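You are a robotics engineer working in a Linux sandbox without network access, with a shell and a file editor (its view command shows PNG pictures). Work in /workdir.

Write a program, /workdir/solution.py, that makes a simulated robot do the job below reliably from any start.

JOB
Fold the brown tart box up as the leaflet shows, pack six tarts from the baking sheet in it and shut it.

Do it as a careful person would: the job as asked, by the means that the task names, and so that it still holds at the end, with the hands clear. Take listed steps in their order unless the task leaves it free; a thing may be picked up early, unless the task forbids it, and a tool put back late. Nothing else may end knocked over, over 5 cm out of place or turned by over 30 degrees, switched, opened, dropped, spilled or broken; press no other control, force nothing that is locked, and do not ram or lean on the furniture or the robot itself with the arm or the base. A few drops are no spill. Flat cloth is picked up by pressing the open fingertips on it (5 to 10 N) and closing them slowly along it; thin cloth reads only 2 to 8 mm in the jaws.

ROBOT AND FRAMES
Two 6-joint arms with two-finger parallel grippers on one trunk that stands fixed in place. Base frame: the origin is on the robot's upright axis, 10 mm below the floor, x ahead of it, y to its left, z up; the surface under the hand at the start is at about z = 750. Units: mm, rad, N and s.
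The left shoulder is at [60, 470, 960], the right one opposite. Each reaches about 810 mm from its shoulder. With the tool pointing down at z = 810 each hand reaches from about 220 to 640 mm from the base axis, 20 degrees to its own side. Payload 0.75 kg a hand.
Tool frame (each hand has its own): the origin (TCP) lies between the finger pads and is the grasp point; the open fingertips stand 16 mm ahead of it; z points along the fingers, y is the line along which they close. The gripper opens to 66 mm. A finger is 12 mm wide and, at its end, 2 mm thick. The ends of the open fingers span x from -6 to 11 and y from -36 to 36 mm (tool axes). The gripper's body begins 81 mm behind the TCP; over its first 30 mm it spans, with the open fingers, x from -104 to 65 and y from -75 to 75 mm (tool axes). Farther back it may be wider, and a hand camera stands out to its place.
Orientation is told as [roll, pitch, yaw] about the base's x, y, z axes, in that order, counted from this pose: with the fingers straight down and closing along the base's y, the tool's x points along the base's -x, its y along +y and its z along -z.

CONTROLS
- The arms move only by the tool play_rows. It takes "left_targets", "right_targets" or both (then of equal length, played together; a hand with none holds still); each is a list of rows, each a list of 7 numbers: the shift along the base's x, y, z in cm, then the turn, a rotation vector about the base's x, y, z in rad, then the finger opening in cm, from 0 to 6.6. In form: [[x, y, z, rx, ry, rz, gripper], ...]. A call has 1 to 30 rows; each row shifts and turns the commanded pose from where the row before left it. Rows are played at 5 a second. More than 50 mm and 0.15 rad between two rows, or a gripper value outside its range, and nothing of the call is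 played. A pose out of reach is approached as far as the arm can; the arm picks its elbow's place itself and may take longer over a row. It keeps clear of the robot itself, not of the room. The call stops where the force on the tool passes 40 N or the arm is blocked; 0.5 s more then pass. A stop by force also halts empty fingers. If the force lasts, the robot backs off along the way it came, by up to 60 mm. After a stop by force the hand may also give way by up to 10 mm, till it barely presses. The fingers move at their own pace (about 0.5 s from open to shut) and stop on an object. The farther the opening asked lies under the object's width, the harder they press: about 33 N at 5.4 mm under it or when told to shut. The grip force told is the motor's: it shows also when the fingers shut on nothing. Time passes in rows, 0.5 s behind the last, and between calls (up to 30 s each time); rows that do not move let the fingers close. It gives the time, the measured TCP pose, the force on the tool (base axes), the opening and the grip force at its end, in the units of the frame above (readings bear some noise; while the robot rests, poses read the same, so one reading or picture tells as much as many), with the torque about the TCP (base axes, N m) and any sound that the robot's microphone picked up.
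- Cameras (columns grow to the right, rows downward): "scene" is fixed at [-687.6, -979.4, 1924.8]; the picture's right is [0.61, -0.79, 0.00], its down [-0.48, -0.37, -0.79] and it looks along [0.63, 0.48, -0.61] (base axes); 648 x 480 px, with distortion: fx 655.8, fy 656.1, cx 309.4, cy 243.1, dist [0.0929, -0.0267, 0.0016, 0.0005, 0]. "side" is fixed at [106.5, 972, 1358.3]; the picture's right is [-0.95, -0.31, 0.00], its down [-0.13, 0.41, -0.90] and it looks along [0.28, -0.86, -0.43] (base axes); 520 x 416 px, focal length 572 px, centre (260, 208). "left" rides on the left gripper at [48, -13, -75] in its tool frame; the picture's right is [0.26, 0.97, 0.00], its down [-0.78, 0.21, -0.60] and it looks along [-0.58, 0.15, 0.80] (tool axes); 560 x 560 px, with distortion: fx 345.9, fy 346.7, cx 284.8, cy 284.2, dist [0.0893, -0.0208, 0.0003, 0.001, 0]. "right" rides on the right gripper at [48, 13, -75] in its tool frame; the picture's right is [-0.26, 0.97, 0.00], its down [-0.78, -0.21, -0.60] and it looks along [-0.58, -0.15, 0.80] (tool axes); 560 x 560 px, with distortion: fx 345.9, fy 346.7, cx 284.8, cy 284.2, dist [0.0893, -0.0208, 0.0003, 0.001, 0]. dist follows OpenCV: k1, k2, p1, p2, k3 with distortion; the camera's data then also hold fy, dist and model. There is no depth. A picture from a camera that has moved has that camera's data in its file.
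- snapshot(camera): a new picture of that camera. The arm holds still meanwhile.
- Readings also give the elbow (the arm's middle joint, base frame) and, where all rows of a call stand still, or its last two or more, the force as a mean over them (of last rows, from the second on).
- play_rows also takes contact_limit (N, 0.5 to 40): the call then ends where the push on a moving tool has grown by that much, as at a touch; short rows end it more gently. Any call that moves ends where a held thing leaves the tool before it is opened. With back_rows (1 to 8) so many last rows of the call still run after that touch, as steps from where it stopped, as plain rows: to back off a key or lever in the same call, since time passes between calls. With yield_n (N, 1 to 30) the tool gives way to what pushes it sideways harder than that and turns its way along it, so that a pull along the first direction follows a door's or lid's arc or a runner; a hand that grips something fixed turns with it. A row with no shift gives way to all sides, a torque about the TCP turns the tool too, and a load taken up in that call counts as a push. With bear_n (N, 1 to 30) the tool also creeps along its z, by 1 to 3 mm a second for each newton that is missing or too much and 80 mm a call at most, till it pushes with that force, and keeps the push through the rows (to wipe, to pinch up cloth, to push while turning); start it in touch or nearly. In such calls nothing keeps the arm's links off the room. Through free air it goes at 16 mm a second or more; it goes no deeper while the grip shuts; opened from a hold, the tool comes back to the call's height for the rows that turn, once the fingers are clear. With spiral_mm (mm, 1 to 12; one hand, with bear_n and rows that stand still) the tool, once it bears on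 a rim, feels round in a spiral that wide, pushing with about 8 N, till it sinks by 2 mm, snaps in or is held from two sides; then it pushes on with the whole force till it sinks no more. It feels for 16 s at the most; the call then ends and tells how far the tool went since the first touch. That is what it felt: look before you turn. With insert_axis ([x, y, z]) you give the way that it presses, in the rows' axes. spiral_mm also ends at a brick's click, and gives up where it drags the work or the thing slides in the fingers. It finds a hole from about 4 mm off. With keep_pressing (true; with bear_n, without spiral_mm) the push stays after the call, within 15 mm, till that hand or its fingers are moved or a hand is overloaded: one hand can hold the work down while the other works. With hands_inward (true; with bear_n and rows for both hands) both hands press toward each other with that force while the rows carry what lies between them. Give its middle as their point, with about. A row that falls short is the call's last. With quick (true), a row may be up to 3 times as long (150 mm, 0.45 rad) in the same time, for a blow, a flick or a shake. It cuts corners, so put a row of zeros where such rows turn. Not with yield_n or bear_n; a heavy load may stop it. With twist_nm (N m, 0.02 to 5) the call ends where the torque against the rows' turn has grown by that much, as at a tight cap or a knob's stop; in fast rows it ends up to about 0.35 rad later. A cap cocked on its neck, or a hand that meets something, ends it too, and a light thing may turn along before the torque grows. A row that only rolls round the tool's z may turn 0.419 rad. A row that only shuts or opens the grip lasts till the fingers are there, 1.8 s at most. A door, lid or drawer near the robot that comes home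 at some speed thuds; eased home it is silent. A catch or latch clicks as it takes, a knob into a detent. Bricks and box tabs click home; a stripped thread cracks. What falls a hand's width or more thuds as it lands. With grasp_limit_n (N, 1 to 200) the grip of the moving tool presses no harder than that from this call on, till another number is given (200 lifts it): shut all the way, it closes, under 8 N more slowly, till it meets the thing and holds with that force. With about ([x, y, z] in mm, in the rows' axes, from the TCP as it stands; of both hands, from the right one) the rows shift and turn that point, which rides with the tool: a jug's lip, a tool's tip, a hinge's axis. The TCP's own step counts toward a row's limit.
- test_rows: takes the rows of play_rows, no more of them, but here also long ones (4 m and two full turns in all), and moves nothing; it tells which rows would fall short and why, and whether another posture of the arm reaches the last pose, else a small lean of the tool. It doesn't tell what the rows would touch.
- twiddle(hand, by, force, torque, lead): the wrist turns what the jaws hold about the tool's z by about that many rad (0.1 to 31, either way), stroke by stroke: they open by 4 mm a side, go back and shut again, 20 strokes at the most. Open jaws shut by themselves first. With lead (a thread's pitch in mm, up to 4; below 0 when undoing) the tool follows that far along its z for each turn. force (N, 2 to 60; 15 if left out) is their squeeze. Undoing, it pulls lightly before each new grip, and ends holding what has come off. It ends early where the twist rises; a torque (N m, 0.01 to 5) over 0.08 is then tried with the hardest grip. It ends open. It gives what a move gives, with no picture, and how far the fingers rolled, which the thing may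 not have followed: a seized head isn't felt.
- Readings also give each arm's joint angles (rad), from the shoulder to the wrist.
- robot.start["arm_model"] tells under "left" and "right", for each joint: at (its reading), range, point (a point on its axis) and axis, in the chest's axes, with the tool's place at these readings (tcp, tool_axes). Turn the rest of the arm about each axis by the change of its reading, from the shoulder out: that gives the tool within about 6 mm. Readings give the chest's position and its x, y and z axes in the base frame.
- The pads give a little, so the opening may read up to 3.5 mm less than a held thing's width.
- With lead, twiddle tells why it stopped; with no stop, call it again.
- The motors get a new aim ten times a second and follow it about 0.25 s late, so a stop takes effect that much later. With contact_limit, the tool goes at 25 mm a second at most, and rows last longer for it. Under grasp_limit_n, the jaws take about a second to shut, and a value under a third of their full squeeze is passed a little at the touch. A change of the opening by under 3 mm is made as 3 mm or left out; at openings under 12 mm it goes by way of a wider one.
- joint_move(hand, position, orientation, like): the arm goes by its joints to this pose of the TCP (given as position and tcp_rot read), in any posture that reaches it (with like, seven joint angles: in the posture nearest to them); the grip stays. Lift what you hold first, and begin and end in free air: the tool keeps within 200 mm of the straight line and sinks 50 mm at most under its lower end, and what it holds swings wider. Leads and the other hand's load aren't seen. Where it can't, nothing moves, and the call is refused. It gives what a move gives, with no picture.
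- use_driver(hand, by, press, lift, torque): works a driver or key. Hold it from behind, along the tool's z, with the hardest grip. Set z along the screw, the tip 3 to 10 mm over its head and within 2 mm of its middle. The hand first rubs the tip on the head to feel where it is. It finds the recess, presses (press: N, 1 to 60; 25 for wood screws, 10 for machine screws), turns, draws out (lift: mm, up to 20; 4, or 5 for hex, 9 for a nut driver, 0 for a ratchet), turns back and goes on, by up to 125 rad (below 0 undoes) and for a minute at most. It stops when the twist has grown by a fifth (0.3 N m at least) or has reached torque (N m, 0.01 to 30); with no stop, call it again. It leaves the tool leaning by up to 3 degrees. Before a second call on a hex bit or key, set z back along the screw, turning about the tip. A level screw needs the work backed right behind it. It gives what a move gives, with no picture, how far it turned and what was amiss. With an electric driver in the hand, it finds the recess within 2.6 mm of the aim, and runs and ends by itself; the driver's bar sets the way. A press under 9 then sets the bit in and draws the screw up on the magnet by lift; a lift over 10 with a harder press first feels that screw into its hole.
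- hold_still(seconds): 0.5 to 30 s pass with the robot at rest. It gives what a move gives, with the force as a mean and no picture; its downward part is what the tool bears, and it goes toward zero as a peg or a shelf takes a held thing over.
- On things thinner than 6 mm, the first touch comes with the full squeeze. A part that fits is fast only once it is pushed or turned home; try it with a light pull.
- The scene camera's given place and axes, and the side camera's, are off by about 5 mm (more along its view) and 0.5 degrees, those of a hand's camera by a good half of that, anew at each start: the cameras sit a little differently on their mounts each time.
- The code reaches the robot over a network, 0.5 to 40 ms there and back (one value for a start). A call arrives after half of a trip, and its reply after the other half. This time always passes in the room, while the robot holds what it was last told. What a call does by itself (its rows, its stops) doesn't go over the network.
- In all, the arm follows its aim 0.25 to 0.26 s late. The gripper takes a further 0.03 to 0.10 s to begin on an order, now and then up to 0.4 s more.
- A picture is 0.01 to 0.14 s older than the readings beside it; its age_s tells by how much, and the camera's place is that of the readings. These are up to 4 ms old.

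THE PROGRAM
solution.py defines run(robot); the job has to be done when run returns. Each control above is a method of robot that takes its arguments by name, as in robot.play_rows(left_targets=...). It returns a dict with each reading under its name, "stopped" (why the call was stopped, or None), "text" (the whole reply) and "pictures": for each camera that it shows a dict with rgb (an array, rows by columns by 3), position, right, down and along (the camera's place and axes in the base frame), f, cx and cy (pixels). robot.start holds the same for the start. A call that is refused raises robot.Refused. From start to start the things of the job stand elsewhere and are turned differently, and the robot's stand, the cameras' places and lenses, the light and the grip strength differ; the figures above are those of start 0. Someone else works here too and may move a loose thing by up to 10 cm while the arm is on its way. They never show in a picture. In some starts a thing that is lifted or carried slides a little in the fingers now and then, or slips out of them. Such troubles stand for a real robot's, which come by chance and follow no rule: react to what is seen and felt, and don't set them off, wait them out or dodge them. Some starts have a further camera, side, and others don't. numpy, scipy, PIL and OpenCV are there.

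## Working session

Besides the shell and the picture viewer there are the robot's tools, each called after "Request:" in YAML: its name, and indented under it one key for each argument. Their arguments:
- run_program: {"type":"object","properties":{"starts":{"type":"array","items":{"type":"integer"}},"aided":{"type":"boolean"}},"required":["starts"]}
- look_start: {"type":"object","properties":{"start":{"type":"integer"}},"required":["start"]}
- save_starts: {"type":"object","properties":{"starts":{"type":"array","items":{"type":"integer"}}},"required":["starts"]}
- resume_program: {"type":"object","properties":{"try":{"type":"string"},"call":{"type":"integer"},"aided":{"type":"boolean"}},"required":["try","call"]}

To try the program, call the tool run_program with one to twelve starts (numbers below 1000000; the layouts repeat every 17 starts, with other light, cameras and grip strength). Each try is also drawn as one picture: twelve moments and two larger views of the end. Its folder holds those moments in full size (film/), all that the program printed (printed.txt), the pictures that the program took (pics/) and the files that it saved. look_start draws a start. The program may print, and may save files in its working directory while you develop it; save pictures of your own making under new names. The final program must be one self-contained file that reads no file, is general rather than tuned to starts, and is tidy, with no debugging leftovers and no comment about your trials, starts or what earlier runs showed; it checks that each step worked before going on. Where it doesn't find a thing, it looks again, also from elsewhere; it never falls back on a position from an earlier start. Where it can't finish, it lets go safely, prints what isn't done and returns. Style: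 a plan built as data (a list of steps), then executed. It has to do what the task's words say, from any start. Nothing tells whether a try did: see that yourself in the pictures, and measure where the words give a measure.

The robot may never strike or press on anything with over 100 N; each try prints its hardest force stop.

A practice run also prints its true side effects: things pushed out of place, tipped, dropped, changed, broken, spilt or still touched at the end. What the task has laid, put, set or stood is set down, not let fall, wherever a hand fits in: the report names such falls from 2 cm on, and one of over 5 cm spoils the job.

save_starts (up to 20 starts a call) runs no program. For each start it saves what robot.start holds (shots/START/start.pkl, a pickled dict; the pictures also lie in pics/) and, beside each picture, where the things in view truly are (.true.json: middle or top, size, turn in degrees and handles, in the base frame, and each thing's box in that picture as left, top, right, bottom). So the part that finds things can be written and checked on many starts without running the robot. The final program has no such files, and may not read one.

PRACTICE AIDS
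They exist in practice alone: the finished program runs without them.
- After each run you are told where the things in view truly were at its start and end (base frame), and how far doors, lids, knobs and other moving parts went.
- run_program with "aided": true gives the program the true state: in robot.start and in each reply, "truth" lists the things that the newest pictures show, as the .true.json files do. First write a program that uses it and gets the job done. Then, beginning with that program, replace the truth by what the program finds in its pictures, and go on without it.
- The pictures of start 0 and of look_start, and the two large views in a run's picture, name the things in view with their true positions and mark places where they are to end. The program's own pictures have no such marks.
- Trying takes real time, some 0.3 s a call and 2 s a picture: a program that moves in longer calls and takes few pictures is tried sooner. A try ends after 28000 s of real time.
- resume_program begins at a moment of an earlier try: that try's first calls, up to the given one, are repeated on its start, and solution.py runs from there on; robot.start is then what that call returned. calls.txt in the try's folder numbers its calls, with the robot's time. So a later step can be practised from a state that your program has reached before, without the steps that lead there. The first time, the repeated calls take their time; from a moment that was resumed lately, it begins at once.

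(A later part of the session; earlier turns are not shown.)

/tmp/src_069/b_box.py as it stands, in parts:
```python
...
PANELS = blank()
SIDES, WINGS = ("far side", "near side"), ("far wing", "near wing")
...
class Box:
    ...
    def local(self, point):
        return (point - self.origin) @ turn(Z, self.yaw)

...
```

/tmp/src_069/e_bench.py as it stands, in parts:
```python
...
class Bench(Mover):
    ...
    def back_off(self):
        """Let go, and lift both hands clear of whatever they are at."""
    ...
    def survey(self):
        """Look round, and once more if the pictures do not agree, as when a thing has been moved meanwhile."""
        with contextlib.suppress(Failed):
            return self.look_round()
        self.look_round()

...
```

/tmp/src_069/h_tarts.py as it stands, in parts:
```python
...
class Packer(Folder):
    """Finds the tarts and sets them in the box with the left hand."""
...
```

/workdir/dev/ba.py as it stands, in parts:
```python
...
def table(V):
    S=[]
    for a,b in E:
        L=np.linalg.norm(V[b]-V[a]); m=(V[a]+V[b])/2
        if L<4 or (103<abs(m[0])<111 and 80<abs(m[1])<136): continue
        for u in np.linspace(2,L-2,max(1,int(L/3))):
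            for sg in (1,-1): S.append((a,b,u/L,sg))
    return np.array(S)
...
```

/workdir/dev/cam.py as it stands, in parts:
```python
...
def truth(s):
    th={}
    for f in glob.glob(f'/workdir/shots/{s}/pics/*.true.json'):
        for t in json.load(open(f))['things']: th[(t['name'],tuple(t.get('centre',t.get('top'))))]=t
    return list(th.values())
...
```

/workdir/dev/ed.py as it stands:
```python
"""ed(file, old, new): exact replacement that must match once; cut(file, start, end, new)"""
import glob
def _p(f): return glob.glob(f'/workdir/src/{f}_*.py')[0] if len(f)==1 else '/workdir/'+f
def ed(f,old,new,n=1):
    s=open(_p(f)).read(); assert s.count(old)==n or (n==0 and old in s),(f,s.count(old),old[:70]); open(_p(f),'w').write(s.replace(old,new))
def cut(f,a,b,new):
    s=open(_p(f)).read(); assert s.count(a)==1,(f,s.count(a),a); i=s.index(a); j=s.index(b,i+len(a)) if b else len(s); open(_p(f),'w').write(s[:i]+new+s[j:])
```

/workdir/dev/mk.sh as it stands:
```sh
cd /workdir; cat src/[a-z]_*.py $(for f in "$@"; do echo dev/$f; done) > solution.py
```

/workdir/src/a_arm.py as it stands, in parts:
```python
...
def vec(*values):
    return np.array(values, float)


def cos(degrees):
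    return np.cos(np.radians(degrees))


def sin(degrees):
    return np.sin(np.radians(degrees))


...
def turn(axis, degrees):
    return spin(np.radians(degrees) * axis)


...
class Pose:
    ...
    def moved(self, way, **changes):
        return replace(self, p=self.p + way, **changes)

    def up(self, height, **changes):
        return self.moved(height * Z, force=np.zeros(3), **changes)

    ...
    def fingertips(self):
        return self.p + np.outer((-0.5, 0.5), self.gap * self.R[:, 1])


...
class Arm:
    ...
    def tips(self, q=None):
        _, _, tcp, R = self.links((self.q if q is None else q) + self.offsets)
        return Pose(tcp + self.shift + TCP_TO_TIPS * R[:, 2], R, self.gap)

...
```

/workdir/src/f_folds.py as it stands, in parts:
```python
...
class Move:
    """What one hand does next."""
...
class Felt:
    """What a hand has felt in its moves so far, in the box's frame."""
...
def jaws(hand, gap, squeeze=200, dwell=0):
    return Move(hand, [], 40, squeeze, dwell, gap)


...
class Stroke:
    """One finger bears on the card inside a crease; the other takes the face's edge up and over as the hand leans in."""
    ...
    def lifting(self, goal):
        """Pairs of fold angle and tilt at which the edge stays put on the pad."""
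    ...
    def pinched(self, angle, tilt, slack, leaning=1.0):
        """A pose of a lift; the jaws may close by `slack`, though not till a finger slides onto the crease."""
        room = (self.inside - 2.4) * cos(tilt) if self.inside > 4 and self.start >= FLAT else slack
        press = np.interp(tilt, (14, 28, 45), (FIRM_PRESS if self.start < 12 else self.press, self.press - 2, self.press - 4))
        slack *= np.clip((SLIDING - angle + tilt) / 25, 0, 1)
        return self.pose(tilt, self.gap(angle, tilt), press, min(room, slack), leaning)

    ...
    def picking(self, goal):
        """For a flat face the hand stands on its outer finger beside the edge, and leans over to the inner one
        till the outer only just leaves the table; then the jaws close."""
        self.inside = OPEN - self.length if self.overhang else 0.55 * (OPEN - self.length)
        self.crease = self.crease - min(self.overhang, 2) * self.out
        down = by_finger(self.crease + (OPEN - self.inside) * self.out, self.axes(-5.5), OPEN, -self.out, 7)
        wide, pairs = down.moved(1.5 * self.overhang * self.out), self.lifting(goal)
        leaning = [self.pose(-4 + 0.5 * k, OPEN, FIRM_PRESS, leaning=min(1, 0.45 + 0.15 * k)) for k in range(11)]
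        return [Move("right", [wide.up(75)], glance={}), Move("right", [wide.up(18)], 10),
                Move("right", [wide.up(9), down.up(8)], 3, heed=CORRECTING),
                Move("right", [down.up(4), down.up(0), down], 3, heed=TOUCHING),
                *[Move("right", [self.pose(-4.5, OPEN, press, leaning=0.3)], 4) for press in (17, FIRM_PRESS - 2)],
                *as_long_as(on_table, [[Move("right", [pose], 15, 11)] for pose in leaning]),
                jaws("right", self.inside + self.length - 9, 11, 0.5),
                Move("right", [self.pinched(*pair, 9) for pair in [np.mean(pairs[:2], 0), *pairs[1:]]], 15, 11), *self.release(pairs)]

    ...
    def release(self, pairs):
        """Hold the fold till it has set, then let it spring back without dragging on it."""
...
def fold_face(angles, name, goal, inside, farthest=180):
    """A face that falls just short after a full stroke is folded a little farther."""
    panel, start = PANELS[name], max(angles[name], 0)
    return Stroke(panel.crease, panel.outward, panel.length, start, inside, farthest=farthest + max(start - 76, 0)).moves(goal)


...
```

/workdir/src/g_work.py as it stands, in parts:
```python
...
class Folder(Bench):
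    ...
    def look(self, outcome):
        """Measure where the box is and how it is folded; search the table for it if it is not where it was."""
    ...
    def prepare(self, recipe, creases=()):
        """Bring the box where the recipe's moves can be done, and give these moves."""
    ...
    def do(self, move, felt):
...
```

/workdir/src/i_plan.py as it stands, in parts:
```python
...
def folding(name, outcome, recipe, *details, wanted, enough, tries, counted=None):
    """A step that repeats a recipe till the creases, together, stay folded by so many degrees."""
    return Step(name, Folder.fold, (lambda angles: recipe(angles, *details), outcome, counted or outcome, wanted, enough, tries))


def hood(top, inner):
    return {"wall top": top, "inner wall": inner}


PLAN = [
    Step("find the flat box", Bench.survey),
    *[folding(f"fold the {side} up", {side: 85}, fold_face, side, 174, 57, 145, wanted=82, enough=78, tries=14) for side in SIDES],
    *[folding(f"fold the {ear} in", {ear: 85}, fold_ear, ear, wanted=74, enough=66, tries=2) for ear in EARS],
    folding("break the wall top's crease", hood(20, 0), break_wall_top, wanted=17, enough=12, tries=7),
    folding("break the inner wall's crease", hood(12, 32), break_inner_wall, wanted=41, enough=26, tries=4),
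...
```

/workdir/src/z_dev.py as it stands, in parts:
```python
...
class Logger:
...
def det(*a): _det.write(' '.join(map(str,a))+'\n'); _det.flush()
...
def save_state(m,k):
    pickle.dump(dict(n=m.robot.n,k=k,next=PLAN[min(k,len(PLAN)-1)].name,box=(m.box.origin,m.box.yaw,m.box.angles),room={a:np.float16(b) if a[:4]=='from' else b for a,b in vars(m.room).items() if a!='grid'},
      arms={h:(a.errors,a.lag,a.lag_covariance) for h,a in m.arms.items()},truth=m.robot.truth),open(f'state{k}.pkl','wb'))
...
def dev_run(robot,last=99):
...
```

```bash
cd /workdir; for r in runs/078*; do echo $r; grep '^~' $r/det.txt | tr -d "'" | cut -c1-200; done
```

```text
runs/078_start31
~ {sq: 13} |a0.0 h0.5 g56.2 13 F5,26 |a11.1 h0.4 g55.9 12 F-4,28 SLIP
~ {} |a0.2 h0.4 g57.8 19 F3,27 |a6.9 h0.8 g57.8 10 F-3,27 SLIP
~ {sq: 200} |a0.6 h0.3 g54.3 19 F6,27 |a11.6 h0.2 g54.3 9 F-2,27 SLIP
~ {roll: 12} |a0.2 h0.3 g55.9 19 F5,31 |a5.3 h1.6 g55.9 10 F-4,26 SLIP
~ {roll: -12} |a0.2 h0.6 g58.1 19 F1,28 |a7.2 h0.7 g58.1 10 F-4,26 SLIP
~ {roll: 25} |a0.1 h0.5 g56.6 19 F5,25 SLIP
~ {roll: -25} |a0.1 h0.6 g60.0 19 F7,28 |a7.8 h0.7 g60.0 9 F-5,34 SLIP
~ {yaw: 12} |a0.8 h0.3 g62.7 20 F9,26 SLIP
~ {yaw: 20} |a1.2 h-0.1 g65.4 19 F8,26 |a7.7 h0.9 g65.4 9 F-4,28 SLIP
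~ {roll: -12, yaw: 12} |a0.0 h1.5 g63.5 19 F8,24 SLIP
~ {roll: -20, sq: 16} |a0.5 h0.9 g57.8 16 F6,29 SLIP
~ {yaw: 20, sq: 16} |a1.2 h-0.3 g65.4 15 F7,24 |a7.4 h0.6 g65.7 10 F-4,25 SLIP
~ {roll: 20, sq: 16} |a0.0 h0.8 g57.8 16 F4,27 SLIP
~ {roll: -12, yaw: 12, sq: 16} |a0.2 h1.0 g65.0 15 F8,24 |a7.6 h1.0 g65.0 10 F-2,28 SLIP
~ {sq: 200} |a0.6 h0.2 g54.0 20 F4,27 |a13.1 h-0.0 g54.0 9 F-1,24 held
~ {} |a0.3 h0.6 g57.4 20 F7,27 |a6.9 h0.8 g57.4 10 F-8,30 SLIP
~ {roll: -12} |a0.4 h0.5 g59.7 19 F1,28 |a6.5 h0.7 g59.7 9 F-4,28 SLIP
~ {roll: 12} |a0.1 h0.3 g58.1 19 F6,25 |a5.0 h1.9 g58.5 10 F-5,27 SLIP
~ {yaw: 12} |a0.1 h0.6 g63.1 19 F9,24 SLIP
runs/078_start32
~ {sq: 13} |a0.0 h-0.1 g56.7 12 F-1,26 |a11.3 h0.2 g56.3 11 F-5,26 SLIP
~ {} |a0.1 h-0.2 g55.1 17 F9,27 |a14.1 h-0.4 g54.7 9 F-0,24 held
~ {sq: 200} |a0.5 h0.2 g53.3 13 F-0,27 |a12.8 h0.2 g52.7 11 F-3,26 held
~ {roll: 12} |a0.5 h0.5 g57.1 22 F5,27 SLIP
~ {roll: -12} |a0.8 h-0.6 g54.5 15 F2,28 |a6.5 h0.9 g54.5 9 F-4,29 SLIP
~ {roll: 25} |a0.6 h0.7 g55.1 17 F6,26 SLIP
~ {roll: -25} |a0.6 h0.3 g56.5 21 F5,33 |a7.2 h0.7 g56.5 10 F-4,28 SLIP
~ {yaw: 12} |a0.8 h-0.4 g61.2 22 F9,27 |a7.6 h0.7 g61.0 10 F-3,28 SLIP
~ {yaw: 20} |a0.9 h-0.4 g65.5 21 F7,25 |a8.3 h0.4 g65.5 10 F-3,27 SLIP
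~!! {roll: -12, yaw: 12} stopped in row 2 (right hand): the force
~ {roll: -20, sq: 16} |a0.9 h-0.2 g54.4 15 F7,30 |a7.7 h-0.3 g54.4 10 F-4,30 SLIP
~ {yaw: 20, sq: 16} |a0.5 h-0.5 g65.5 13 F9,26 |a8.3 h0.3 g65.5 10 F-4,29 SLIP
~ {roll: 20, sq: 16} |a0.2 h0.5 g56.2 15 F7,28 SLIP
~ {roll: -12, yaw: 12, sq: 16} |a1.1 h-0.4 g63.9 15 F7,26 |a8.6 h-0.4 g63.7 10 F-1,26 SLIP
~ {sq: 200} |a0.2 h0.3 g55.4 18 F2,27 |a6.5 h0.9 g55.4 10 F-6,30 SLIP
~ {} |a0.6 h0.0 g55.6 19 F4,31 |a7.0 h0.2 g55.6 11 F-6,28 SLIP
~ {roll: -12} |a0.2 h0.5 g56.3 21 F1,29 SLIP
~ {roll: 12} |a0.5 h0.6 g55.4 18 F3,27 SLIP
~ {yaw: 12} |a1.0 h-0.1 g61.6 22 F3,30 SLIP
```

```bash
cd /workdir; for r in 069 071; do python3 dev/sum.py $r 7 11 | sed 's/ OFF([^)]*)//g; s/mv([^)]*)/mv/g; s/FAILED.*//; s/end #.*//; s/#[0-9]*:/:/' | tr '\n' ' ' | sed 's/== /\n/g; s/c2=//g; s/ c3=/\//g' | cut -c1-330; done
```

```text
069_start17 7: 7/-1; 15/7(2);  8: 16(11)/3(8); mv 18(11)/1(8); 22(10)/1(15); 19(9)/9(21); 20(9)/12(24);  9: 31(19)/36(49);  10: 32(21)/59(70);  11: mv c1=-0 30(21)/61(70); c1=20 45(22)/47(70); c1=31 29(22)/63(70); c1=45 32(22)/58(69);  
069_start18 7: 7/1; 17/3;  8: 16(11)/6(10); mv 16(11)/10; 18(10)/11(17); 22(10)/11(22); 25(10)/14(30);  9: 43(17)/27(53);  10: 42(18)/49(72);  11: c1=0 37(18)/53(72); c1=21 35(18)/55(72); c1=39;  
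069_start19  
069_start20 7: mv 0/0; 8/-1; 18/5(-1);  8: mv 18/3(-1); 12/14(10); 10/16; 10/20; 15(9)/21(25);  9: mv 17(9)/20(25); 37(17)/30(48);  10: 48(22)/42(65);  11: c1=18 48(23)/40(65); mv c1=15 52(22)/34(65) NFE=94(86); c1=28 53(23)/38(65) NFE=92(86); c1=44 51(23)/36(63) NFE=94(87);  
069_start21 7: mv 0/0; 5(0)/-6(-0); 0/-0; 11/-1; mv 11/-1; 20/-1;  8: 13/10; mv 19(13)/5(10); 23(11)/4(16); 25(10)/7(22); 20(10)/18(27);  9: 42(25)/27(45);  10: 46(29)/45(62);  11: c1=-0 41(29)/49(62); c1=0 38(29)/52(62); mv c1=-0 40(29)/50(62); c1=0 39(29)/51(62); c1=21 36(30)/55(62); c1=42;  
069_start22  
069_start23 7: mv 0/0; 13(9)/-6(-1); 18/-1;  8: mv 18/-1; 3(12)/17(6); 11/15; 16(10)/12(18); mv 19(10)/9(18); 24(10)/9(26);  9: 40(20)/28(48);  10: 45(22)/46(69);  11: c1=-0 35(22)/57(69); mv c1=0 32(22)/59(69); c1=22 42(22)/51(69); c1=38;  
069_start24  
069_start25 7: 15(1)/1(14); 22(2)/9(28);  8: 15(0)/23(37); 17(0)/26(44);  9: 22(3)/46(65);  10: 32(3)/56(85);  11: c1=16 33(4)/56(85); mv c1=15 29(3)/62(85); c1=32 27(4)/64(85); c1=47 19(3)/64(80);  
069_start26 7: 12/3(-1); #623!51N BACK 22/0;  8: 12/4(-0); 7(11)/6(0); 11/9; 18(10)/7(14); 19(10)/7(15); 16(8)/10(16); 13(8)/13(17);  9: 38(22)/26(44);  10: 54(34)/35(58);  11: c1=20 55(34)/33(58); mv c1=15 47(34)/43(58) NBE=76(82); c1=33 22(34)/67(56);  
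069_start27 7: mv 0/0; 11/-1; 21/-0;  8: 3(11)/12(2); 10/10; 16(10)/10(16); 23(10)/3(19); 20(10)/9(22);  9: 43(27)/23(42);  10: #725!46N BACK 46(35)/34(47); 49(38)/40(52);  11: c1=0 52(38)/36(52); c1=0 49(38)/39(52); c1=0 48(38)/40(52); c1=0 51(38)/36(52); c1=17 48(38)/42(52); mv c1=17 46(38)/43(52); c1=37 26(38)/60(51);  
069_start28 7: 12/3(-1); 17/3(-1);  8: 12/13(9); mv 12/9; 16(11)/13(17); 16(10)/15(20); 19(10)/12(23);  9: 45(25)/23(44);  10: 51(32)/40(58);  11: c1=18 42(33)/48(58); c1=32 NBE=86(80); mv c1=31 NBE=86(80); c1=50;  

071_start19 7: 17(7)/-3(6); 27(11)/1(15);  8: 22(8)/-1(18); 31(8)/2(26); 23(8)/11(30); 26(8)/11(33);  9: 32(11)/35(57);  10: 32(12)/59(79);  11: c1=20 46(12)/47(80); c1=36 30(12)/62(80);  
071_start21  
071_start22 7: mv 1/1; 6(2)/5(11); 20(3)/3(22);  8: 22(2)/8(31); 14(2)/28(41);  9: 12(4)/56(63);  10: 26(5)/64(84);  11: mv c1=-0 25(5)/64(84); c1=12(17) 46(5)/45(84); c1=27 37(5)/55(84); c1=46 34(5)/57(84);  
071_start23 7: mv 0/0; 13(7)/-2(5); 19(12)/4(13);  8: mv 19(11)/6(13); 9/20; 9/27; 9/37;  9: 21(12)/50(58);  10: 29(13)/64(80);  11: mv c1=-0 26(13)/67(79); c1=18 39(13)/55(80); c1=32 44(13)/51(79); mv c1=29 42(13)/51(79); c1=50 47(13)/39(71);  
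071_start24  
071_start25 7: mv 0/0; 16(6)/-1(9); 25(7)/5(24);  8: 23(5)/12(31); 18(5)/27(41);  9: 21(8)/49(63);  10: 24(8)/67(83);  11: c1=20 40(8)/53(83); c1=35 19(8)/72(82);  
071_start27 7: 9/2; 23(17)/5;  8: 15(11)/11; 20(10)/7(17); 21(10)/10(22); mv 23(10)/9(22); 17(9)/20(27);  9: 39(18)/29(50);  10: 47(20)/46(72);  11: c1=16(21) 46(20)/48(72); c1=29 33(20)/60(72); mv c1=29 33(20)/58(72); c1=48;  
071_start29  
071_start30 7: 0/-0; 1/-6(-0); 8(0)/1(12); 16(0)/11(30);  8: 5(0)/35(41); 9(0)/36(46);  9: 16(1)/52(68);  10: 20(1)/69(87);  11: c1=18 12(2)/78(87); c1=31(35) 23(2)/69(87); c1=50 23(1)/65(83);  
071_start31  
071_start32 7: 11(6)/-0(5); 19(10)/4(15);  8: 17(9)/13(23); 15(9)/26(34); 24(9)/19(37);  9: 27(12)/44(60);  10: 32(12)/62(81);  11: c1=16(22) 48(12)/50(81); c1=35 28(12)/63(76);  
071_start33 7: 7/4; 20(12)/5(11);  8: 18(10)/9(18); 17(9)/15(24); 24(8)/13(29); 21(8)/17(30);  9: 38(15)/33(57);  10: 34(15)/59(78);  11: c1=21 43(15)/51(78); c1=39;  
```

```bash
cd /workdir/dev; python3 - <<'EOF'
from ed import *
ed('f','''        till the outer only just leaves the table; then the jaws close."""''','''        till the outer only just leaves the table. Then the jaws close, and the hand lifts slowly while it pushes inward."""''')
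ed('f','''        return [Move("right", [wide.up(75)], glance={}), Move("right", [wide.up(18)], 10),''','''        lift = [self.pinched(angle, np.interp(angle, *zip(*pairs)), 9).moved(-min(1 + angle / 3, 5) * self.out)
                for angle in np.linspace(self.start + 2, pairs[-1][0], 40)]
        return [Move("right", [wide.up(75)], glance={}), Move("right", [wide.up(18)], 10),''')
ed('f','''                jaws("right", self.inside + self.length - 9, 11, 0.5),
                Move("right", [self.pinched(*pair, 9) for pair in [np.mean(pairs[:2], 0), *pairs[1:]]], 15, 11), *self.release(pairs)]''',
'''                jaws("right", self.inside + self.length - 9, 14, 0.5), Move("right", lift, 15, 14), *self.release(pairs)]''')
EOF
cat > r6.py <<'EOF'

PLAN[1:]=[*[folding(f"fold the {side} up", {side: 85}, fold_face, side, 174, 57, 145, wanted=w, enough=w, tries=t) for side,w,t in zip(SIDES,(66,8),(5,1))],
  folding("break the wall top's crease", hood(20, 0), break_wall_top, wanted=17, enough=0, tries=3),
  folding("fold the far wing up", {'far wing': 20}, fold_face, 'far wing', 168, 48, wanted=8, enough=0, tries=3),
  folding("fold the flap up", {"flap": 20}, fold_face, "flap", 100, 26, wanted=8, enough=0, tries=3)]
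WORKER=Packer
def run(robot): dev_run(robot)
EOF
sh mk.sh r6.py
```

```text
(no output)
```

Request:
run_program:
  starts: [21,23,24,31,32]
  aided: true

```text
start 21: the program ran to its end; ended at 554 s after 292 calls; force stops 0; side effects: none; picture: runs/079_start21/film.png
truly, at the start (base frame, mm): brown tart box middle [330.0, -244.0, 735.0], turned 155.0 degrees; tart middle [431.0, 163.0, 749.0], turned 138.0 degrees; brown tart box inside top [330.0, -245.0, 737.0], turned 155.0 degrees; tart middle [353.0, 201.0, 749.0], turned 175.0 degrees; tart middle [398.0, 93.0, 749.0], turned -148.0 degrees; tart middle [319.0, 131.0, 749.0], turned -111.0 degrees; tart middle [465.0, 233.0, 749.0], turned 64.0 degrees; tart middle [386.0, 271.0, 749.0], turned 101.0 degrees; brown tart box inner wall middle [399.0, -94.0, 735.0], turned to -0.0 degrees (shut 90.0, open 0.0); brown tart box wall top middle [387.0, -120.0, 735.0], turned to -0.0 degrees (shut 90.0, open 0.0); brown tart box front wall middle [375.0, -146.0, 735.0], turned to -0.0 degrees (shut 90.0, open 0.0); brown tart box left front ear middle [495.0, -201.0, 735.0], turned to -0.0 degrees (shut 90.0, open 0.0); brown tart box right front ear middle [255.0, -91.0, 735.0], turned to -0.0 degrees (shut 90.0, open 0.0); brown tart box left side middle [451.0, -299.0, 735.0], turned to 0.0 degrees (shut 90.0, open 0.0); baking sheet middle [392.0, 182.0, 739.0], turned 154.0 degrees; brown tart box right side middle [210.0, -189.0, 735.0], turned to 0.0 degrees (shut 90.0, open 0.0)
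truly, at the end (base frame, mm): brown tart box middle [273.0, -165.0, 735.0], turned 133.0 degrees; tart middle [431.0, 163.0, 749.0], turned 138.0 degrees; brown tart box inside top [272.0, -166.0, 737.0], turned 133.0 degrees; tart middle [353.0, 201.0, 749.0], turned 175.0 degrees; tart middle [398.0, 93.0, 749.0], turned -148.0 degrees; tart middle [319.0, 131.0, 749.0], turned -111.0 degrees; tart middle [465.0, 233.0, 749.0], turned 64.0 degrees; tart middle [386.0, 271.0, 749.0], turned 101.0 degrees; brown tart box left back ear middle [284.0, -333.0, 744.0], turned to 0.0 degrees (shut 90.0, open 0.0); brown tart box left side middle [362.0, -260.0, 744.0], turned to 20.1 degrees (shut 90.0, open 0.0); brown tart box left lid wing middle [201.0, -400.0, 735.0], turned to 0.0 degrees (shut 90.0, open 0.0); brown tart box back wall middle [195.0, -239.0, 735.0], turned to 0.0 degrees (shut 90.0, open 0.0); brown tart box left front ear middle [441.0, -187.0, 744.0], turned to 0.0 degrees (shut 90.0, open 0.0); brown tart box lid middle [120.0, -309.0, 735.0], turned to -0.0 degrees (shut 90.0, open 0.0); tart box leaflet middle [622.0, -281.0, 866.0], turned -91.0 degrees; baking sheet middle [392.0, 182.0, 739.0], turned 154.0 degrees
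truly, parts that move: brown tart box inner wall turns from 90 (shut) to 0 (open) degrees: -0 at the start, -0 to -0 on the way, 0 at the end; brown tart box wall top turns from 90 (shut) to 0 (open) degrees: -0 at the start, -0 to 0.1 on the way, 0.1 at the end; brown tart box front wall turns from 90 (shut) to 0 (open) degrees: -0 at the start, -0 to 0.3 on the way, 0.3 at the end; brown tart box left front ear turns from 90 (shut) to 0 (open) degrees: -0 at the start, -0 to -0 on the way, 0 at the end; brown tart box right front ear turns from 90 (shut) to 0 (open) degrees: -0 at the start, -0 to 0.1 on the way, 0.1 at the end; brown tart box left side turns from 90 (shut) to 0 (open) degrees: 0 at the start, 0 to 43 on the way, 20.1 at the end; brown tart box right side turns from 90 (shut) to 0 (open) degrees: 0 at the start, 0 to 0 on the way, 0 at the end; brown tart box right back ear turns from 90 (shut) to 0 (open) degrees: 0 at the start, 0 to 0 on the way, 0 at the end

start 23: the program ran to its end; ended at 616 s after 314 calls; force stops 0; side effects: none; picture: runs/079_start23/film.png
truly, at the start (base frame, mm): brown tart box middle [261.0, -219.0, 747.0], turned -179.0 degrees; tart middle [373.0, 194.0, 760.0], turned -57.0 degrees; brown tart box inside top [261.0, -221.0, 749.0], turned -179.0 degrees; tart middle [422.0, 251.0, 760.0], turned 17.0 degrees; tart middle [391.0, 80.0, 760.0], turned -94.0 degrees; tart middle [488.0, 194.0, 760.0], turned 54.0 degrees; tart middle [324.0, 137.0, 760.0], turned -131.0 degrees; tart middle [440.0, 137.0, 760.0], turned -20.0 degrees; brown tart box left front ear middle [392.0, -110.0, 747.0], turned to -0.0 degrees (shut 90.0, open 0.0); brown tart box front wall middle [260.0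, -112.0, 747.0], turned to -0.0 degrees (shut 90.0, open 0.0); brown tart box wall top middle [259.0, -83.0, 747.0], turned to -0.0 degrees (shut 90.0, open 0.0); brown tart box inner wall middle [259.0, -55.0, 747.0], turned to -0.0 degrees (shut 90.0, open 0.0); brown tart box left side middle [393.0, -217.0, 747.0], turned to 0.0 degrees (shut 90.0, open 0.0); baking sheet middle [406.0, 166.0, 751.0], turned -41.0 degrees; brown tart box left back ear middle [395.0, -324.0, 747.0], turned to 0.0 degrees (shut 90.0, open 0.0); brown tart box back wall middle [263.0, -327.0, 747.0], turned to -0.0 degrees (shut 90.0, open 0.0)
truly, at the end (base frame, mm): brown tart box middle [257.0, -201.0, 747.0], turned 170.0 degrees; tart middle [373.0, 194.0, 760.0], turned -57.0 degrees; brown tart box inside top [257.0, -202.0, 749.0], turned 170.0 degrees; tart middle [422.0, 251.0, 760.0], turned 17.0 degrees; tart middle [391.0, 80.0, 760.0], turned -94.0 degrees; tart middle [488.0, 194.0, 760.0], turned 54.0 degrees; tart middle [324.0, 137.0, 760.0], turned -131.0 degrees; tart middle [440.0, 137.0, 760.0], turned -20.0 degrees; brown tart box left back ear middle [359.0, -327.0, 767.0], turned to 0.0 degrees (shut 90.0, open 0.0); tart box leaflet middle [644.0, -244.0, 879.0], turned -86.0 degrees; brown tart box left side middle [378.0, -222.0, 767.0], turned to 51.2 degrees (shut 90.0, open 0.0); brown tart box left lid wing middle [339.0, -431.0, 747.0], turned to 0.0 degrees (shut 90.0, open 0.0); brown tart box back wall middle [238.0, -306.0, 747.0], turned to 0.0 degrees (shut 90.0, open 0.0); brown tart box left front ear middle [397.0, -116.0, 767.0], turned to 0.0 degrees (shut 90.0, open 0.0); brown tart box lid middle [220.0, -407.0, 747.0], turned to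 -0.0 degrees (shut 90.0, open 0.0); brown tart box lid flap middle [203.0, -503.0, 747.0], turned to 0.0 degrees (shut 90.0, open 0.0)
truly, parts that move: brown tart box left front ear turns from 90 (shut) to 0 (open) degrees: -0 at the start, -0 to -0 on the way, 0 at the end; brown tart box front wall turns from 90 (shut) to 0 (open) degrees: -0 at the start, -0 to 0.3 on the way, 0.2 at the end; brown tart box wall top turns from 90 (shut) to 0 (open) degrees: -0 at the start, -0 to -0 on the way, 0 at the end; brown tart box inner wall turns from 90 (shut) to 0 (open) degrees: -0 at the start, -0 to -0 on the way, -0 at the end; brown tart box left side turns from 90 (shut) to 0 (open) degrees: 0 at the start, 0 to 99.2 on the way, 51.2 at the end; brown tart box left back ear turns from 90 (shut) to 0 (open) degrees: 0 at the start, 0 to 0 on the way, 0 at the end; brown tart box back wall turns from 90 (shut) to 0 (open) degrees: -0 at the start, -0 to -0 on the way, 0 at the end; brown tart box lid turns from 90 (shut) to 0 (open) degrees: 0 at the start, 0 to 0 on the way, -0 at the end

start 24: the program ran to its end; ended at 684 s after 358 calls; force stops 3, the hardest at 45 N; side effects: none; picture: runs/079_start24/film.png
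truly, at the start (base frame, mm): brown tart box middle [359.0, -227.0, 742.0], turned -173.0 degrees; tart middle [471.0, 154.0, 755.0], turned -17.0 degrees; brown tart box inside top [359.0, -229.0, 743.0], turned -173.0 degrees; tart middle [420.0, 87.0, 755.0], turned -91.0 degrees; tart middle [453.0, 274.0, 755.0], turned 20.0 degrees; tart middle [402.0, 207.0, 755.0], turned -54.0 degrees; tart middle [350.0, 140.0, 755.0], turned -128.0 degrees; tart middle [523.0, 220.0, 755.0], turned 57.0 degrees; brown tart box wall top middle [343.0, -92.0, 742.0], turned to -0.0 degrees (shut 90.0, open 0.0); brown tart box inner wall middle [340.0, -64.0, 742.0], turned to -0.0 degrees (shut 90.0, open 0.0); brown tart box front wall middle [347.0, -121.0, 742.0], turned to -0.0 degrees (shut 90.0, open 0.0); baking sheet middle [436.0, 180.0, 745.0], turned -38.0 degrees; brown tart box right front ear middle [216.0, -136.0, 742.0], turned to -0.0 degrees (shut 90.0, open 0.0); brown tart box left front ear middle [478.0, -105.0, 742.0], turned to -0.0 degrees (shut 90.0, open 0.0); brown tart box right side middle [228.0, -243.0, 742.0], turned to 0.0 degrees (shut 90.0, open 0.0); brown tart box left side middle [491.0, -212.0, 742.0], turned to 0.0 degrees (shut 90.0, open 0.0)
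truly, at the end (base frame, mm): brown tart box middle [430.0, -316.0, 742.0], turned 177.0 degrees; tart middle [471.0, 154.0, 755.0], turned -17.0 degrees; brown tart box inside top [430.0, -317.0, 743.0], turned 177.0 degrees; tart middle [420.0, 87.0, 755.0], turned -91.0 degrees; tart middle [453.0, 274.0, 755.0], turned 20.0 degrees; tart middle [402.0, 207.0, 755.0], turned -54.0 degrees; tart middle [350.0, 140.0, 755.0], turned -128.0 degrees; tart middle [523.0, 220.0, 755.0], turned 57.0 degrees; brown tart box lid middle [418.0, -525.0, 742.0], turned to -0.0 degrees (shut 90.0, open 0.0); brown tart box back wall middle [424.0, -423.0, 742.0], turned to 0.0 degrees (shut 90.0, open 0.0); brown tart box right lid wing middle [296.0, -521.0, 742.0], turned to 0.2 degrees (shut 90.0, open 0.0); brown tart box right back ear middle [292.0, -414.0, 742.0], turned to 0.2 degrees (shut 90.0, open 0.0); brown tart box left back ear middle [535.0, -429.0, 766.0], turned to -1.3 degrees (shut 90.0, open 0.0); brown tart box lid flap middle [412.0, -622.0, 742.0], turned to 0.0 degrees (shut 90.0, open 0.0); brown tart box right side middle [298.0, -308.0, 742.0], turned to 0.0 degrees (shut 90.0, open 0.0); brown tart box left lid wing middle [539.0, -535.0, 742.0], turned to 0.0 degrees (shut 90.0, open 0.0)
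truly, parts that move: brown tart box wall top turns from 90 (shut) to 0 (open) degrees: -0 at the start, -0 to 0.1 on the way, 0.1 at the end; brown tart box inner wall turns from 90 (shut) to 0 (open) degrees: -0 at the start, -0 to -0 on the way, 0 at the end; brown tart box front wall turns from 90 (shut) to 0 (open) degrees: -0 at the start, -0 to 0.4 on the way, 0 at the end; brown tart box right front ear turns from 90 (shut) to 0 (open) degrees: -0 at the start, -0 to 0.1 on the way, 0 at the end; brown tart box left front ear turns from 90 (shut) to 0 (open) degrees: -0 at the start, -7.9 to -0 on the way, -1.2 at the end; brown tart box right side turns from 90 (shut) to 0 (open) degrees: 0 at the start, 0 to 0.3 on the way, 0 at the end; brown tart box left side turns from 90 (shut) to 0 (open) degrees: 0 at the start, 0 to 138.4 on the way, 78.8 at the end; brown tart box right back ear turns from 90 (shut) to 0 (open) degrees: 0 at the start, 0 to 0.2 on the way, 0.2 at the end

start 31: the program ran to its end; ended at 592 s after 309 calls; force stops 0; side effects: none; picture: runs/079_start31/film.png
truly, at the start (base frame, mm): brown tart box middle [276.0, -85.0, 744.0], turned 166.0 degrees; tart middle [488.0, 234.0, 758.0], turned -17.0 degrees; brown tart box inside top [276.0, -87.0, 746.0], turned 166.0 degrees; tart middle [372.0, 255.0, 758.0], turned 20.0 degrees; tart middle [423.0, 186.0, 758.0], turned -54.0 degrees; tart middle [322.0, 324.0, 758.0], turned 94.0 degrees; tart middle [438.0, 303.0, 758.0], turned 57.0 degrees; tart middle [387.0, 372.0, 758.0], turned 131.0 degrees; brown tart box front wall middle [302.0, 19.0, 744.0], turned to -0.0 degrees (shut 90.0, open 0.0); brown tart box wall top middle [309.0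, 47.0, 744.0], turned to -0.0 degrees (shut 90.0, open 0.0); brown tart box inner wall middle [316.0, 74.0, 744.0], turned to -0.0 degrees (shut 90.0, open 0.0); brown tart box left front ear middle [431.0, -13.0, 744.0], turned to -0.0 degrees (shut 90.0, open 0.0); brown tart box left side middle [405.0, -117.0, 744.0], turned to 0.0 degrees (shut 90.0, open 0.0); baking sheet middle [405.0, 279.0, 748.0], turned 36.0 degrees; brown tart box back wall middle [250.0, -189.0, 744.0], turned to -0.0 degrees (shut 90.0, open 0.0); brown tart box left back ear middle [379.0, -221.0, 744.0], turned to 0.0 degrees (shut 90.0, open 0.0)
truly, at the end (base frame, mm): brown tart box middle [258.0, -47.0, 744.0], turned 160.0 degrees; tart middle [488.0, 234.0, 758.0], turned -17.0 degrees; brown tart box inside top [257.0, -48.0, 746.0], turned 160.0 degrees; tart middle [372.0, 255.0, 758.0], turned 20.0 degrees; tart middle [423.0, 186.0, 758.0], turned -54.0 degrees; tart middle [322.0, 324.0, 758.0], turned 94.0 degrees; tart middle [438.0, 303.0, 758.0], turned 57.0 degrees; tart middle [387.0, 372.0, 758.0], turned 131.0 degrees; brown tart box left back ear middle [345.0, -192.0, 744.0], turned to 0.1 degrees (shut 90.0, open 0.0); brown tart box left side middle [382.0, -92.0, 744.0], turned to 0.1 degrees (shut 90.0, open 0.0); brown tart box left lid wing middle [300.0, -288.0, 744.0], turned to 0.0 degrees (shut 90.0, open 0.0); tart box leaflet middle [691.0, -110.0, 875.0], turned -90.0 degrees; baking sheet middle [405.0, 279.0, 748.0], turned 36.0 degrees; brown tart box left front ear middle [419.0, 9.0, 744.0], turned to 0.0 degrees (shut 90.0, open 0.0); brown tart box back wall middle [221.0, -148.0, 744.0], turned to 0.0 degrees (shut 90.0, open 0.0);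 brown tart box lid middle [186.0, -243.0, 744.0], turned to -0.0 degrees (shut 90.0, open 0.0)
truly, parts that move: brown tart box front wall turns from 90 (shut) to 0 (open) degrees: -0 at the start, -0 to 0.2 on the way, 0.1 at the end; brown tart box wall top turns from 90 (shut) to 0 (open) degrees: -0 at the start, -0 to -0 on the way, 0 at the end; brown tart box inner wall turns from 90 (shut) to 0 (open) degrees: -0 at the start, -0 to -0 on the way, 0 at the end; brown tart box left front ear turns from 90 (shut) to 0 (open) degrees: -0 at the start, -0 to -0 on the way, 0 at the end; brown tart box left side turns from 90 (shut) to 0 (open) degrees: 0 at the start, 0 to 0.8 on the way, 0.1 at the end; brown tart box back wall turns from 90 (shut) to 0 (open) degrees: -0 at the start, -0 to -0 on the way, 0 at the end; brown tart box left back ear turns from 90 (shut) to 0 (open) degrees: 0 at the start, 0 to 0.1 on the way, 0.1 at the end; brown tart box lid turns from 90 (shut) to 0 (open) degrees: -0 at the start, -0 to -0 on the way, -0 at the end

start 32: the program ran to its end; ended at 661 s after 353 calls; force stops 4, the hardest at 40 N; side effects: none; picture: runs/079_start32/film.png
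truly, at the start (base frame, mm): brown tart box middle [346.0, -71.0, 735.0], turned 162.0 degrees; tart middle [367.0, 355.0, 749.0], turned 88.0 degrees; brown tart box inside top [346.0, -73.0, 737.0], turned 162.0 degrees; tart middle [274.0, 240.0, 749.0], turned -124.0 degrees; tart middle [426.0, 307.0, 749.0], turned 51.0 degrees; tart middle [333.0, 192.0, 749.0], turned -161.0 degrees; tart middle [320.0, 298.0, 749.0], turned 162.0 degrees; tart middle [380.0, 250.0, 749.0], turned 125.0 degrees; brown tart box right front ear middle [254.0, 72.0, 735.0], turned to -0.0 degrees (shut 90.0, open 0.0); brown tart box right side middle [220.0, -30.0, 735.0], turned to 0.0 degrees (shut 90.0, open 0.0); brown tart box front wall middle [379.0, 31.0, 735.0], turned to -0.0 degrees (shut 90.0, open 0.0); brown tart box wall top middle [388.0, 59.0, 735.0], turned to -0.0 degrees (shut 90.0, open 0.0); brown tart box inner wall middle [397.0, 86.0, 735.0], turned to -0.0 degrees (shut 90.0, open 0.0); brown tart box right back ear middle [188.0, -132.0, 735.0], turned to 0.0 degrees (shut 90.0, open 0.0); brown tart box back wall middle [313.0, -173.0, 735.0], turned to -0.0 degrees (shut 90.0, open 0.0); brown tart box left front ear middle [505.0, -9.0, 735.0], turned to -0.0 degrees (shut 90.0, open 0.0)
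truly, at the end (base frame, mm): brown tart box middle [435.0, -173.0, 736.0], turned -179.0 degrees; tart middle [367.0, 356.0, 749.0], turned 88.0 degrees; brown tart box inside top [435.0, -175.0, 737.0], turned -179.0 degrees; tart middle [274.0, 241.0, 749.0], turned -124.0 degrees; tart middle [426.0, 309.0, 749.0], turned 51.0 degrees; tart middle [334.0, 193.0, 749.0], turned -161.0 degrees; tart middle [321.0, 299.0, 749.0], turned 162.0 degrees; tart middle [380.0, 251.0, 749.0], turned 125.0 degrees; brown tart box left back ear middle [549.0, -277.0, 761.0], turned to -2.1 degrees (shut 90.0, open 0.0); brown tart box left lid wing middle [562.0, -383.0, 736.0], turned to 0.0 degrees (shut 90.0, open 0.0); brown tart box lid middle [440.0, -383.0, 735.0], turned to 0.0 degrees (shut 90.0, open 0.0); brown tart box back wall middle [438.0, -281.0, 735.0], turned to -0.0 degrees (shut 90.0, open 0.0); brown tart box left side middle [545.0, -171.0, 761.0], turned to 81.9 degrees (shut 90.0, open 0.0); brown tart box lid flap middle [443.0, -480.0, 736.0], turned to 0.0 degrees (shut 90.0, open 0.0); baking sheet middle [350.0, 275.0, 739.0], turned 141.0 degrees; brown tart box right lid wing middle [319.0, -389.0, 736.0], turned to 0.3 degrees (shut 90.0, open 0.0)
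truly, parts that move: brown tart box right front ear turns from 90 (shut) to 0 (open) degrees: -0 at the start, -0 to -0 on the way, 0 at the end; brown tart box right side turns from 90 (shut) to 0 (open) degrees: 0 at the start, 0 to 1.5 on the way, 1.5 at the end; brown tart box front wall turns from 90 (shut) to 0 (open) degrees: -0 at the start, -0 to 0.3 on the way, 0 at the end; brown tart box wall top turns from 90 (shut) to 0 (open) degrees: -0 at the start, -0 to 0.1 on the way, 0.1 at the end; brown tart box inner wall turns from 90 (shut) to 0 (open) degrees: -0 at the start, -0 to -0 on the way, 0 at the end; brown tart box right back ear turns from 90 (shut) to 0 (open) degrees: 0 at the start, 0 to 0.3 on the way, 0.3 at the end; brown tart box back wall turns from 90 (shut) to 0 (open) degrees: -0 at the start, -0 to 0.1 on the way, -0 at the end; brown tart box left front ear turns from 90 (shut) to 0 (open) degrees: -0 at the start, -14.8 to -0 on the way, -2.1 at the end
```

```bash
cd /workdir; cat > dev/s.sh <<'EOF'
cd /workdir; python3 dev/sum.py ${1:--} ${2:-1} ${3:-99} | sed 's/ OFF([^)]*)//g; s/mv([^)]*)/mv/g; s/^\([0-9]*\)#[0-9]*:/[\1]/; s/ real.*//' | tr '\n' ' ' | sed 's/== /\n/g; s/c2=//g; s/ c3=/\//g' | cut -c1-${4:-900}; echo
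EOF
sh dev/s.sh
```

```text
079_start21 [1] FS=0; FS=0; FS=0; FS=1; FS=1; FS=3; FS=4; FS=20; FAILED the fold does not hold end #292 t=554 
079_start23 [1] FS=0; FS=0; FS=0; mv FS=0; FS=1; FS=1; FS=6; mv FS=6; FS=23; FS=51; FAILED the fold does not hold end #314 t=616 
079_start24 [1] mv FS=0; FS=0; FS=1; FS=2; FS=20; FS=44; FS=79;  [2] mv NS=0; #277!40N BACK NS=0; #300!45N BACK NS=0; #324!40N BACK NS=0; NS=0; FAILED the fold does not hold end #358 t=684 
079_start31 [1] FS=0; FS=0; FS=0; FS=0; FS=0; mv FS=0; FS=1; FS=0; FS=0; FAILED the fold does not hold end #309 t=592 
079_start32 [1] FS=0; FS=1; FS=3; mv FS=3; FS=20; FS=43; FS=82;  [2] mv NS=0; #272!40N BACK NS=0; #297!40N BACK NS=1; #321!40N BACK NS=1; #345!40N BACK NS=2; FAILED the fold does not hold end #353 t=661 
```

```bash
cd /workdir; sed -n '/^-- 1/,$p' runs/079_start31/det.txt | head -32 | cut -c1-150; sed -n '/^-- 2/,$p' runs/079_start32/det.txt | sed -n 12,30p | cut -c1-150
```

```text
-- 1 fold the far side up #91 t=168
   #93 r0 [130.  -0.  79.] e [-1. -0.  1.] z [75.4 82. ] F [-4. -7.  1.] g 66/66 0 box=(276,-85,-14)
  glance [0.  0.6] -0.1 85/85 off [1. 2.] -0
   #96 r1 [130.  -2.  19.] e [-1. -2. -2.] z [15.6 22.4] F [0. 1. 2.] g 66/66 0 
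   #97 r2 [129.  -3.   9.] e [-2. -3. -3.] z [ 5.1 12.1] F [-1. -2.  3.] g 66/66 0  O [2.4 3.  0. ]
   #98 r3 [134.   4.   3.] e [0. 2. 0.] z [-0.   6.3] F [-5. -8. 11.] g 66/66 0  O [2.4 3.  0.3]
   #99 r4 [134.   4.   3.] e [0. 1. 2.] z [-0.   4.6] F [ 4.  4. 19.] g 66/66 0 
   #100 r5 [134.   4.   2.] e [0. 1. 2.] z [-0.2  4.3] F [ 2. -2. 22.] g 66/66 0 
   #101 r6 [134.   4.   2.] e [0. 1. 2.] z [-0.   3.9] F [ 5.  3. 21.] g 66/66 0 
   #102 r7 [134.   4.   2.] e [0. 1. 0.] z [-0.4  2.8] F [ 6.  6. 24.] g 66/66 0 
   #103 r8 [134.   4.   2.] e [0. 1. 0.] z [-0.2  2.6] F [ 7.  7. 24.] g 66/66 0 
   #104 r9 [134.   4.   2.] e [-0.  1.  0.] z [0.3 2.7] F [ 9.  8. 23.] g 65/66 0 
   #105 r17 [129.   4.   2.] e [-4.  1. -0.] z [0.2 2.3] F [ 4.  1. 28.] g 57/50 13 
   #108 r18 [111.  -1.  19.] e [-4. -4. -5.] z [ 4.  32.7] F [ 8.  6. 23.] g 45/45 0 box=(269,-83,-15)
   #110 r20 [118.   2.  26.] e [-7. -1. -2.] z [ 3.6 46.9] F [-4. -7. 14.] g 65/66 0 
   #111 r21 [135.   3.  79.] e [ 1. -0.  1.] z [78.5 78.6] F [-5. -8.  0.] g 66/66 0 box=(270,-82,-15)
#117 look [272. -79.] -15 251/263 off [1. 3.] -0 FS=0(0)
   #118 r0 [131.  -2.  76.] e [-0. -2. -2.] z [72.5 78.8] F [ 7. 10. -3.] g 66/66 0 
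  glance [-0.2 -0.8] 0.1 85/85 off [1. 2.] -0
   #121 r1 [130.  -0.  19.] e [-2. -0. -3.] z [15.2 21.9] F [1. 0. 3.] g 66/66 0 
   #122 r2 [130.  -1.   9.] e [-2. -1. -2.] z [ 5.7 12.2] F [1. 1. 3.] g 66/66 0  O [1.7 0.6 0. ]
   #123 r3 [134.   2.   3.] e [0. 2. 0.] z [-0.2  6.5] F [-3. -5. 12.] g 66/66 0  O [1.7 0.6 0.3]
   #124 r4 [133.   2.   2.] e [1. 2. 2.] z [-0.2  4.4] F [ 4.  3. 22.] g 66/66 0 
   #125 r5 [133.   2.   2.] e [0. 2. 2.] z [-0.2  4.2] F [ 4.  2. 26.] g 66/66 0 
   #126 r6 [133.   2.   2.] e [0. 2. 1.] z [-0.2  3.8] F [ 6.  3. 22.] g 66/66 0 
   #127 r7 [133.   2.   2.] e [0. 2. 1.] z [-0.3  3. ] F [ 6.  6. 24.] g 66/66 0 
   #128 r8 [133.   2.   2.] e [0. 1. 0.] z [-0.2  2.7] F [ 7.  5. 25.] g 66/66 0 
   #129 r9 [133.   2.   2.] e [0. 1. 0.] z [0.4 2.6] F [ 8.  6. 24.] g 66/66 0 
   #130 r17 [129.   2.   2.] e [-4.  2.  0.] z [0.3 2.5] F [ 1. -1. 28.] g 58/50 12 
   #133 r18 [113.  -2.  19.] e [-2. -3. -4.] z [ 3.9 33.5] F [ 8.  6. 23.] g 46/45 0 box=(263,-80,-17)
   #135 r20 [118.   0.  26.] e [-6. -0. -1.] z [ 3.8 47. ] F [-3. -6. 14.] g 64/66 0 box=(263,-79,-17)
   #136 r21 [135.  -0.  77.] e [ 2. -1. -1.] z [76.5 76.6] F [-1. -1. -4.] g 66/66 0 box=(264,-79,-17)
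  glance [0.  0.9] 0.1 79/79 off [1. 1.] 1
   #260 r1 [-131.   40.   22.] e [1. 0. 1.] z [18.8 25.2] F [1. 1. 3.] g 66/66 0 
   #261 r2 [-131.   40.   12.] e [1. 0. 0.] z [ 8.4 14.7] F [0. 1. 3.] g 66/66 0  O [-0.6 -0.4  0. ]
   #262 r3 [-132.   39.    3.] e [-0. -1.  0.] z [-0.1  6.4] F [-1. -1. 12.] g 66/66 0  O [-0.6 -0.4  0. ]
   #263 r4 [-132.   39.    2.] e [-0. -1.  2.] z [-0.4  4.9] F [-7. -5. 24.] g 66/66 0 
   #264 r5 [-132.   39.    2.] e [-0. -1.  2.] z [-0.4  4.9] F [-6. -4. 26.] g 66/66 0 
   #265 r6 [-132.   38.    2.] e [-0. -1.  1.] z [-0.5  3.9] F [-6. -4. 27.] g 66/66 0 
   #266 r7 [-132.   38.    2.] e [-0. -1.  1.] z [-0.3  3.9] F [-5. -4. 25.] g 66/66 0 
   #267 r8 [-132.   38.    1.] e [-0. -1.  0.] z [-0.2  3. ] F [-5. -2. 24.] g 66/66 0 
   #268 r9 [-132.   38.    1.] e [-0. -2. -0.] z [-0.3  2.4] F [-5. -3. 21.] g 66/66 0 
   #269 r10 [-132.   38.    1.] e [ 0. -2. -0.] z [-0.1  2.3] F [-4. -0. 25.] g 66/66 0 
   #270 r17 [-129.   37.    1.] e [ 3. -3. -0.] z [0.3 2.5] F [-3. -1. 23.] g 58/50 15 box=(419,-180,0)
#272 TEXT stopped in row 16 (right hand): the force on the tool passed its limit at 40 N (the readings are from after the stop); the command
  !! back off: Stopped('stopped in row 16 (right hand): the force on the tool passed its limit at 40 N (the readings are from after the stop); the com
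#280 look [ 425. -177.] 0 445/459 off [2. 1.] 0 NS=1(0)
   #281 r0 [-131.   40.   78.] e [0. 0. 0.] z [75.  81.3] F [ 5.  7. -3.] g 66/66 0 
  glance [0.1 0.9] 0.1 79/79 off [2. 2.] 0
   #284 r1 [-131.   41.   22.] e [0. 1. 0.] z [18.4 24.8] F [ 1. -0.  3.] g 66/66 0 
   #285 r2 [-131.   42.   11.] e [ 0.  2. -0.] z [ 7.8 14.2] F [1. 1. 3.] g 66/66 0  O [-0.1 -1.6  0. ]
```

```bash
cd /workdir; cat > dev/e21.py <<'EOF'

def run(robot):
    L=Logger(robot); m=Packer(L); m.survey(); save_state(m,1); a=m.right; m.number=0
    for name,sqs in (('far side',(22,6,14,6,22,14)),('near side',(6,22,14,6))):
      for sq in sqs:
        try:
            m.prepare(lambda an:fold_face(an,name,174,57)); rest=L.truth[name]['now']
            if rest>3: break
            P=PANELS[name]; S=Stroke(P.crease,P.outward,P.length,0,57,steepest=37,press=25)
            mv=S.picking(174); mv=mv[:-4]; d=11.5-S.inside; S.inside=11.5
            mv=[replace(x,poses=[q.moved(-d*S.out) for q in x.poses]) for x in mv]
            pairs=np.array(S.lifting(174)); g=S.inside+S.length-14
            mv[-1]=jaws('right',g,sq,0.5)
            felt=Felt(np.zeros(3)); seen={None:True}
            for x in mv:
                if x.when not in seen: seen[x.when]=x.when(felt)
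                if seen[x.when]: m.do(x,felt)
            def st():
                t=m.box.local(a.tips().fingertips())-vec(*P.crease,0); t=t[np.argsort(t@S.out)]; an=L.truth[name]['now']; t[:,2]+=2.8-t[0,2]
                F=a.force@turn(Z,m.box.yaw)
                return f"|a{an:.1f} h{(t[1,2]-1.5-P.length*sin(an))/cos(an)+1.5:.1f} g{a.gap:.1f} {a.grip:.0f} F{F@S.out:.0f},{F[1]:.0f},{F[2]:.0f} y{t[1,1]-t[0,1]:.1f}"
            o=['~',name[0],sq,st()]; end='held'
            for an in np.r_[7,9,11,np.arange(12,22,.5),np.arange(22,34,1)]:
                q=S.pinched(an,np.interp(an,*pairs.T),9)
                m.do(Move('right',[replace(q,gap=g,force=-24*(Z+.15*S.out))],15,sq),felt)
                if a.grip<2 and a.gap<g+3: end='SLIP'; break
                o.append(st())
            det(*o[:4],*o[4:][-3:],end)
            for x in S.release([(an,np.interp(an,*pairs.T))]): m.do(x,felt)
            m.look({name:3})
        except (Stopped,Failed,Unreachable) as e: det('~!!',str(e)[:40]); m.back_off(); m.look({})
EOF
sh dev/mk.sh e21.py
```

```text
(no output)
```

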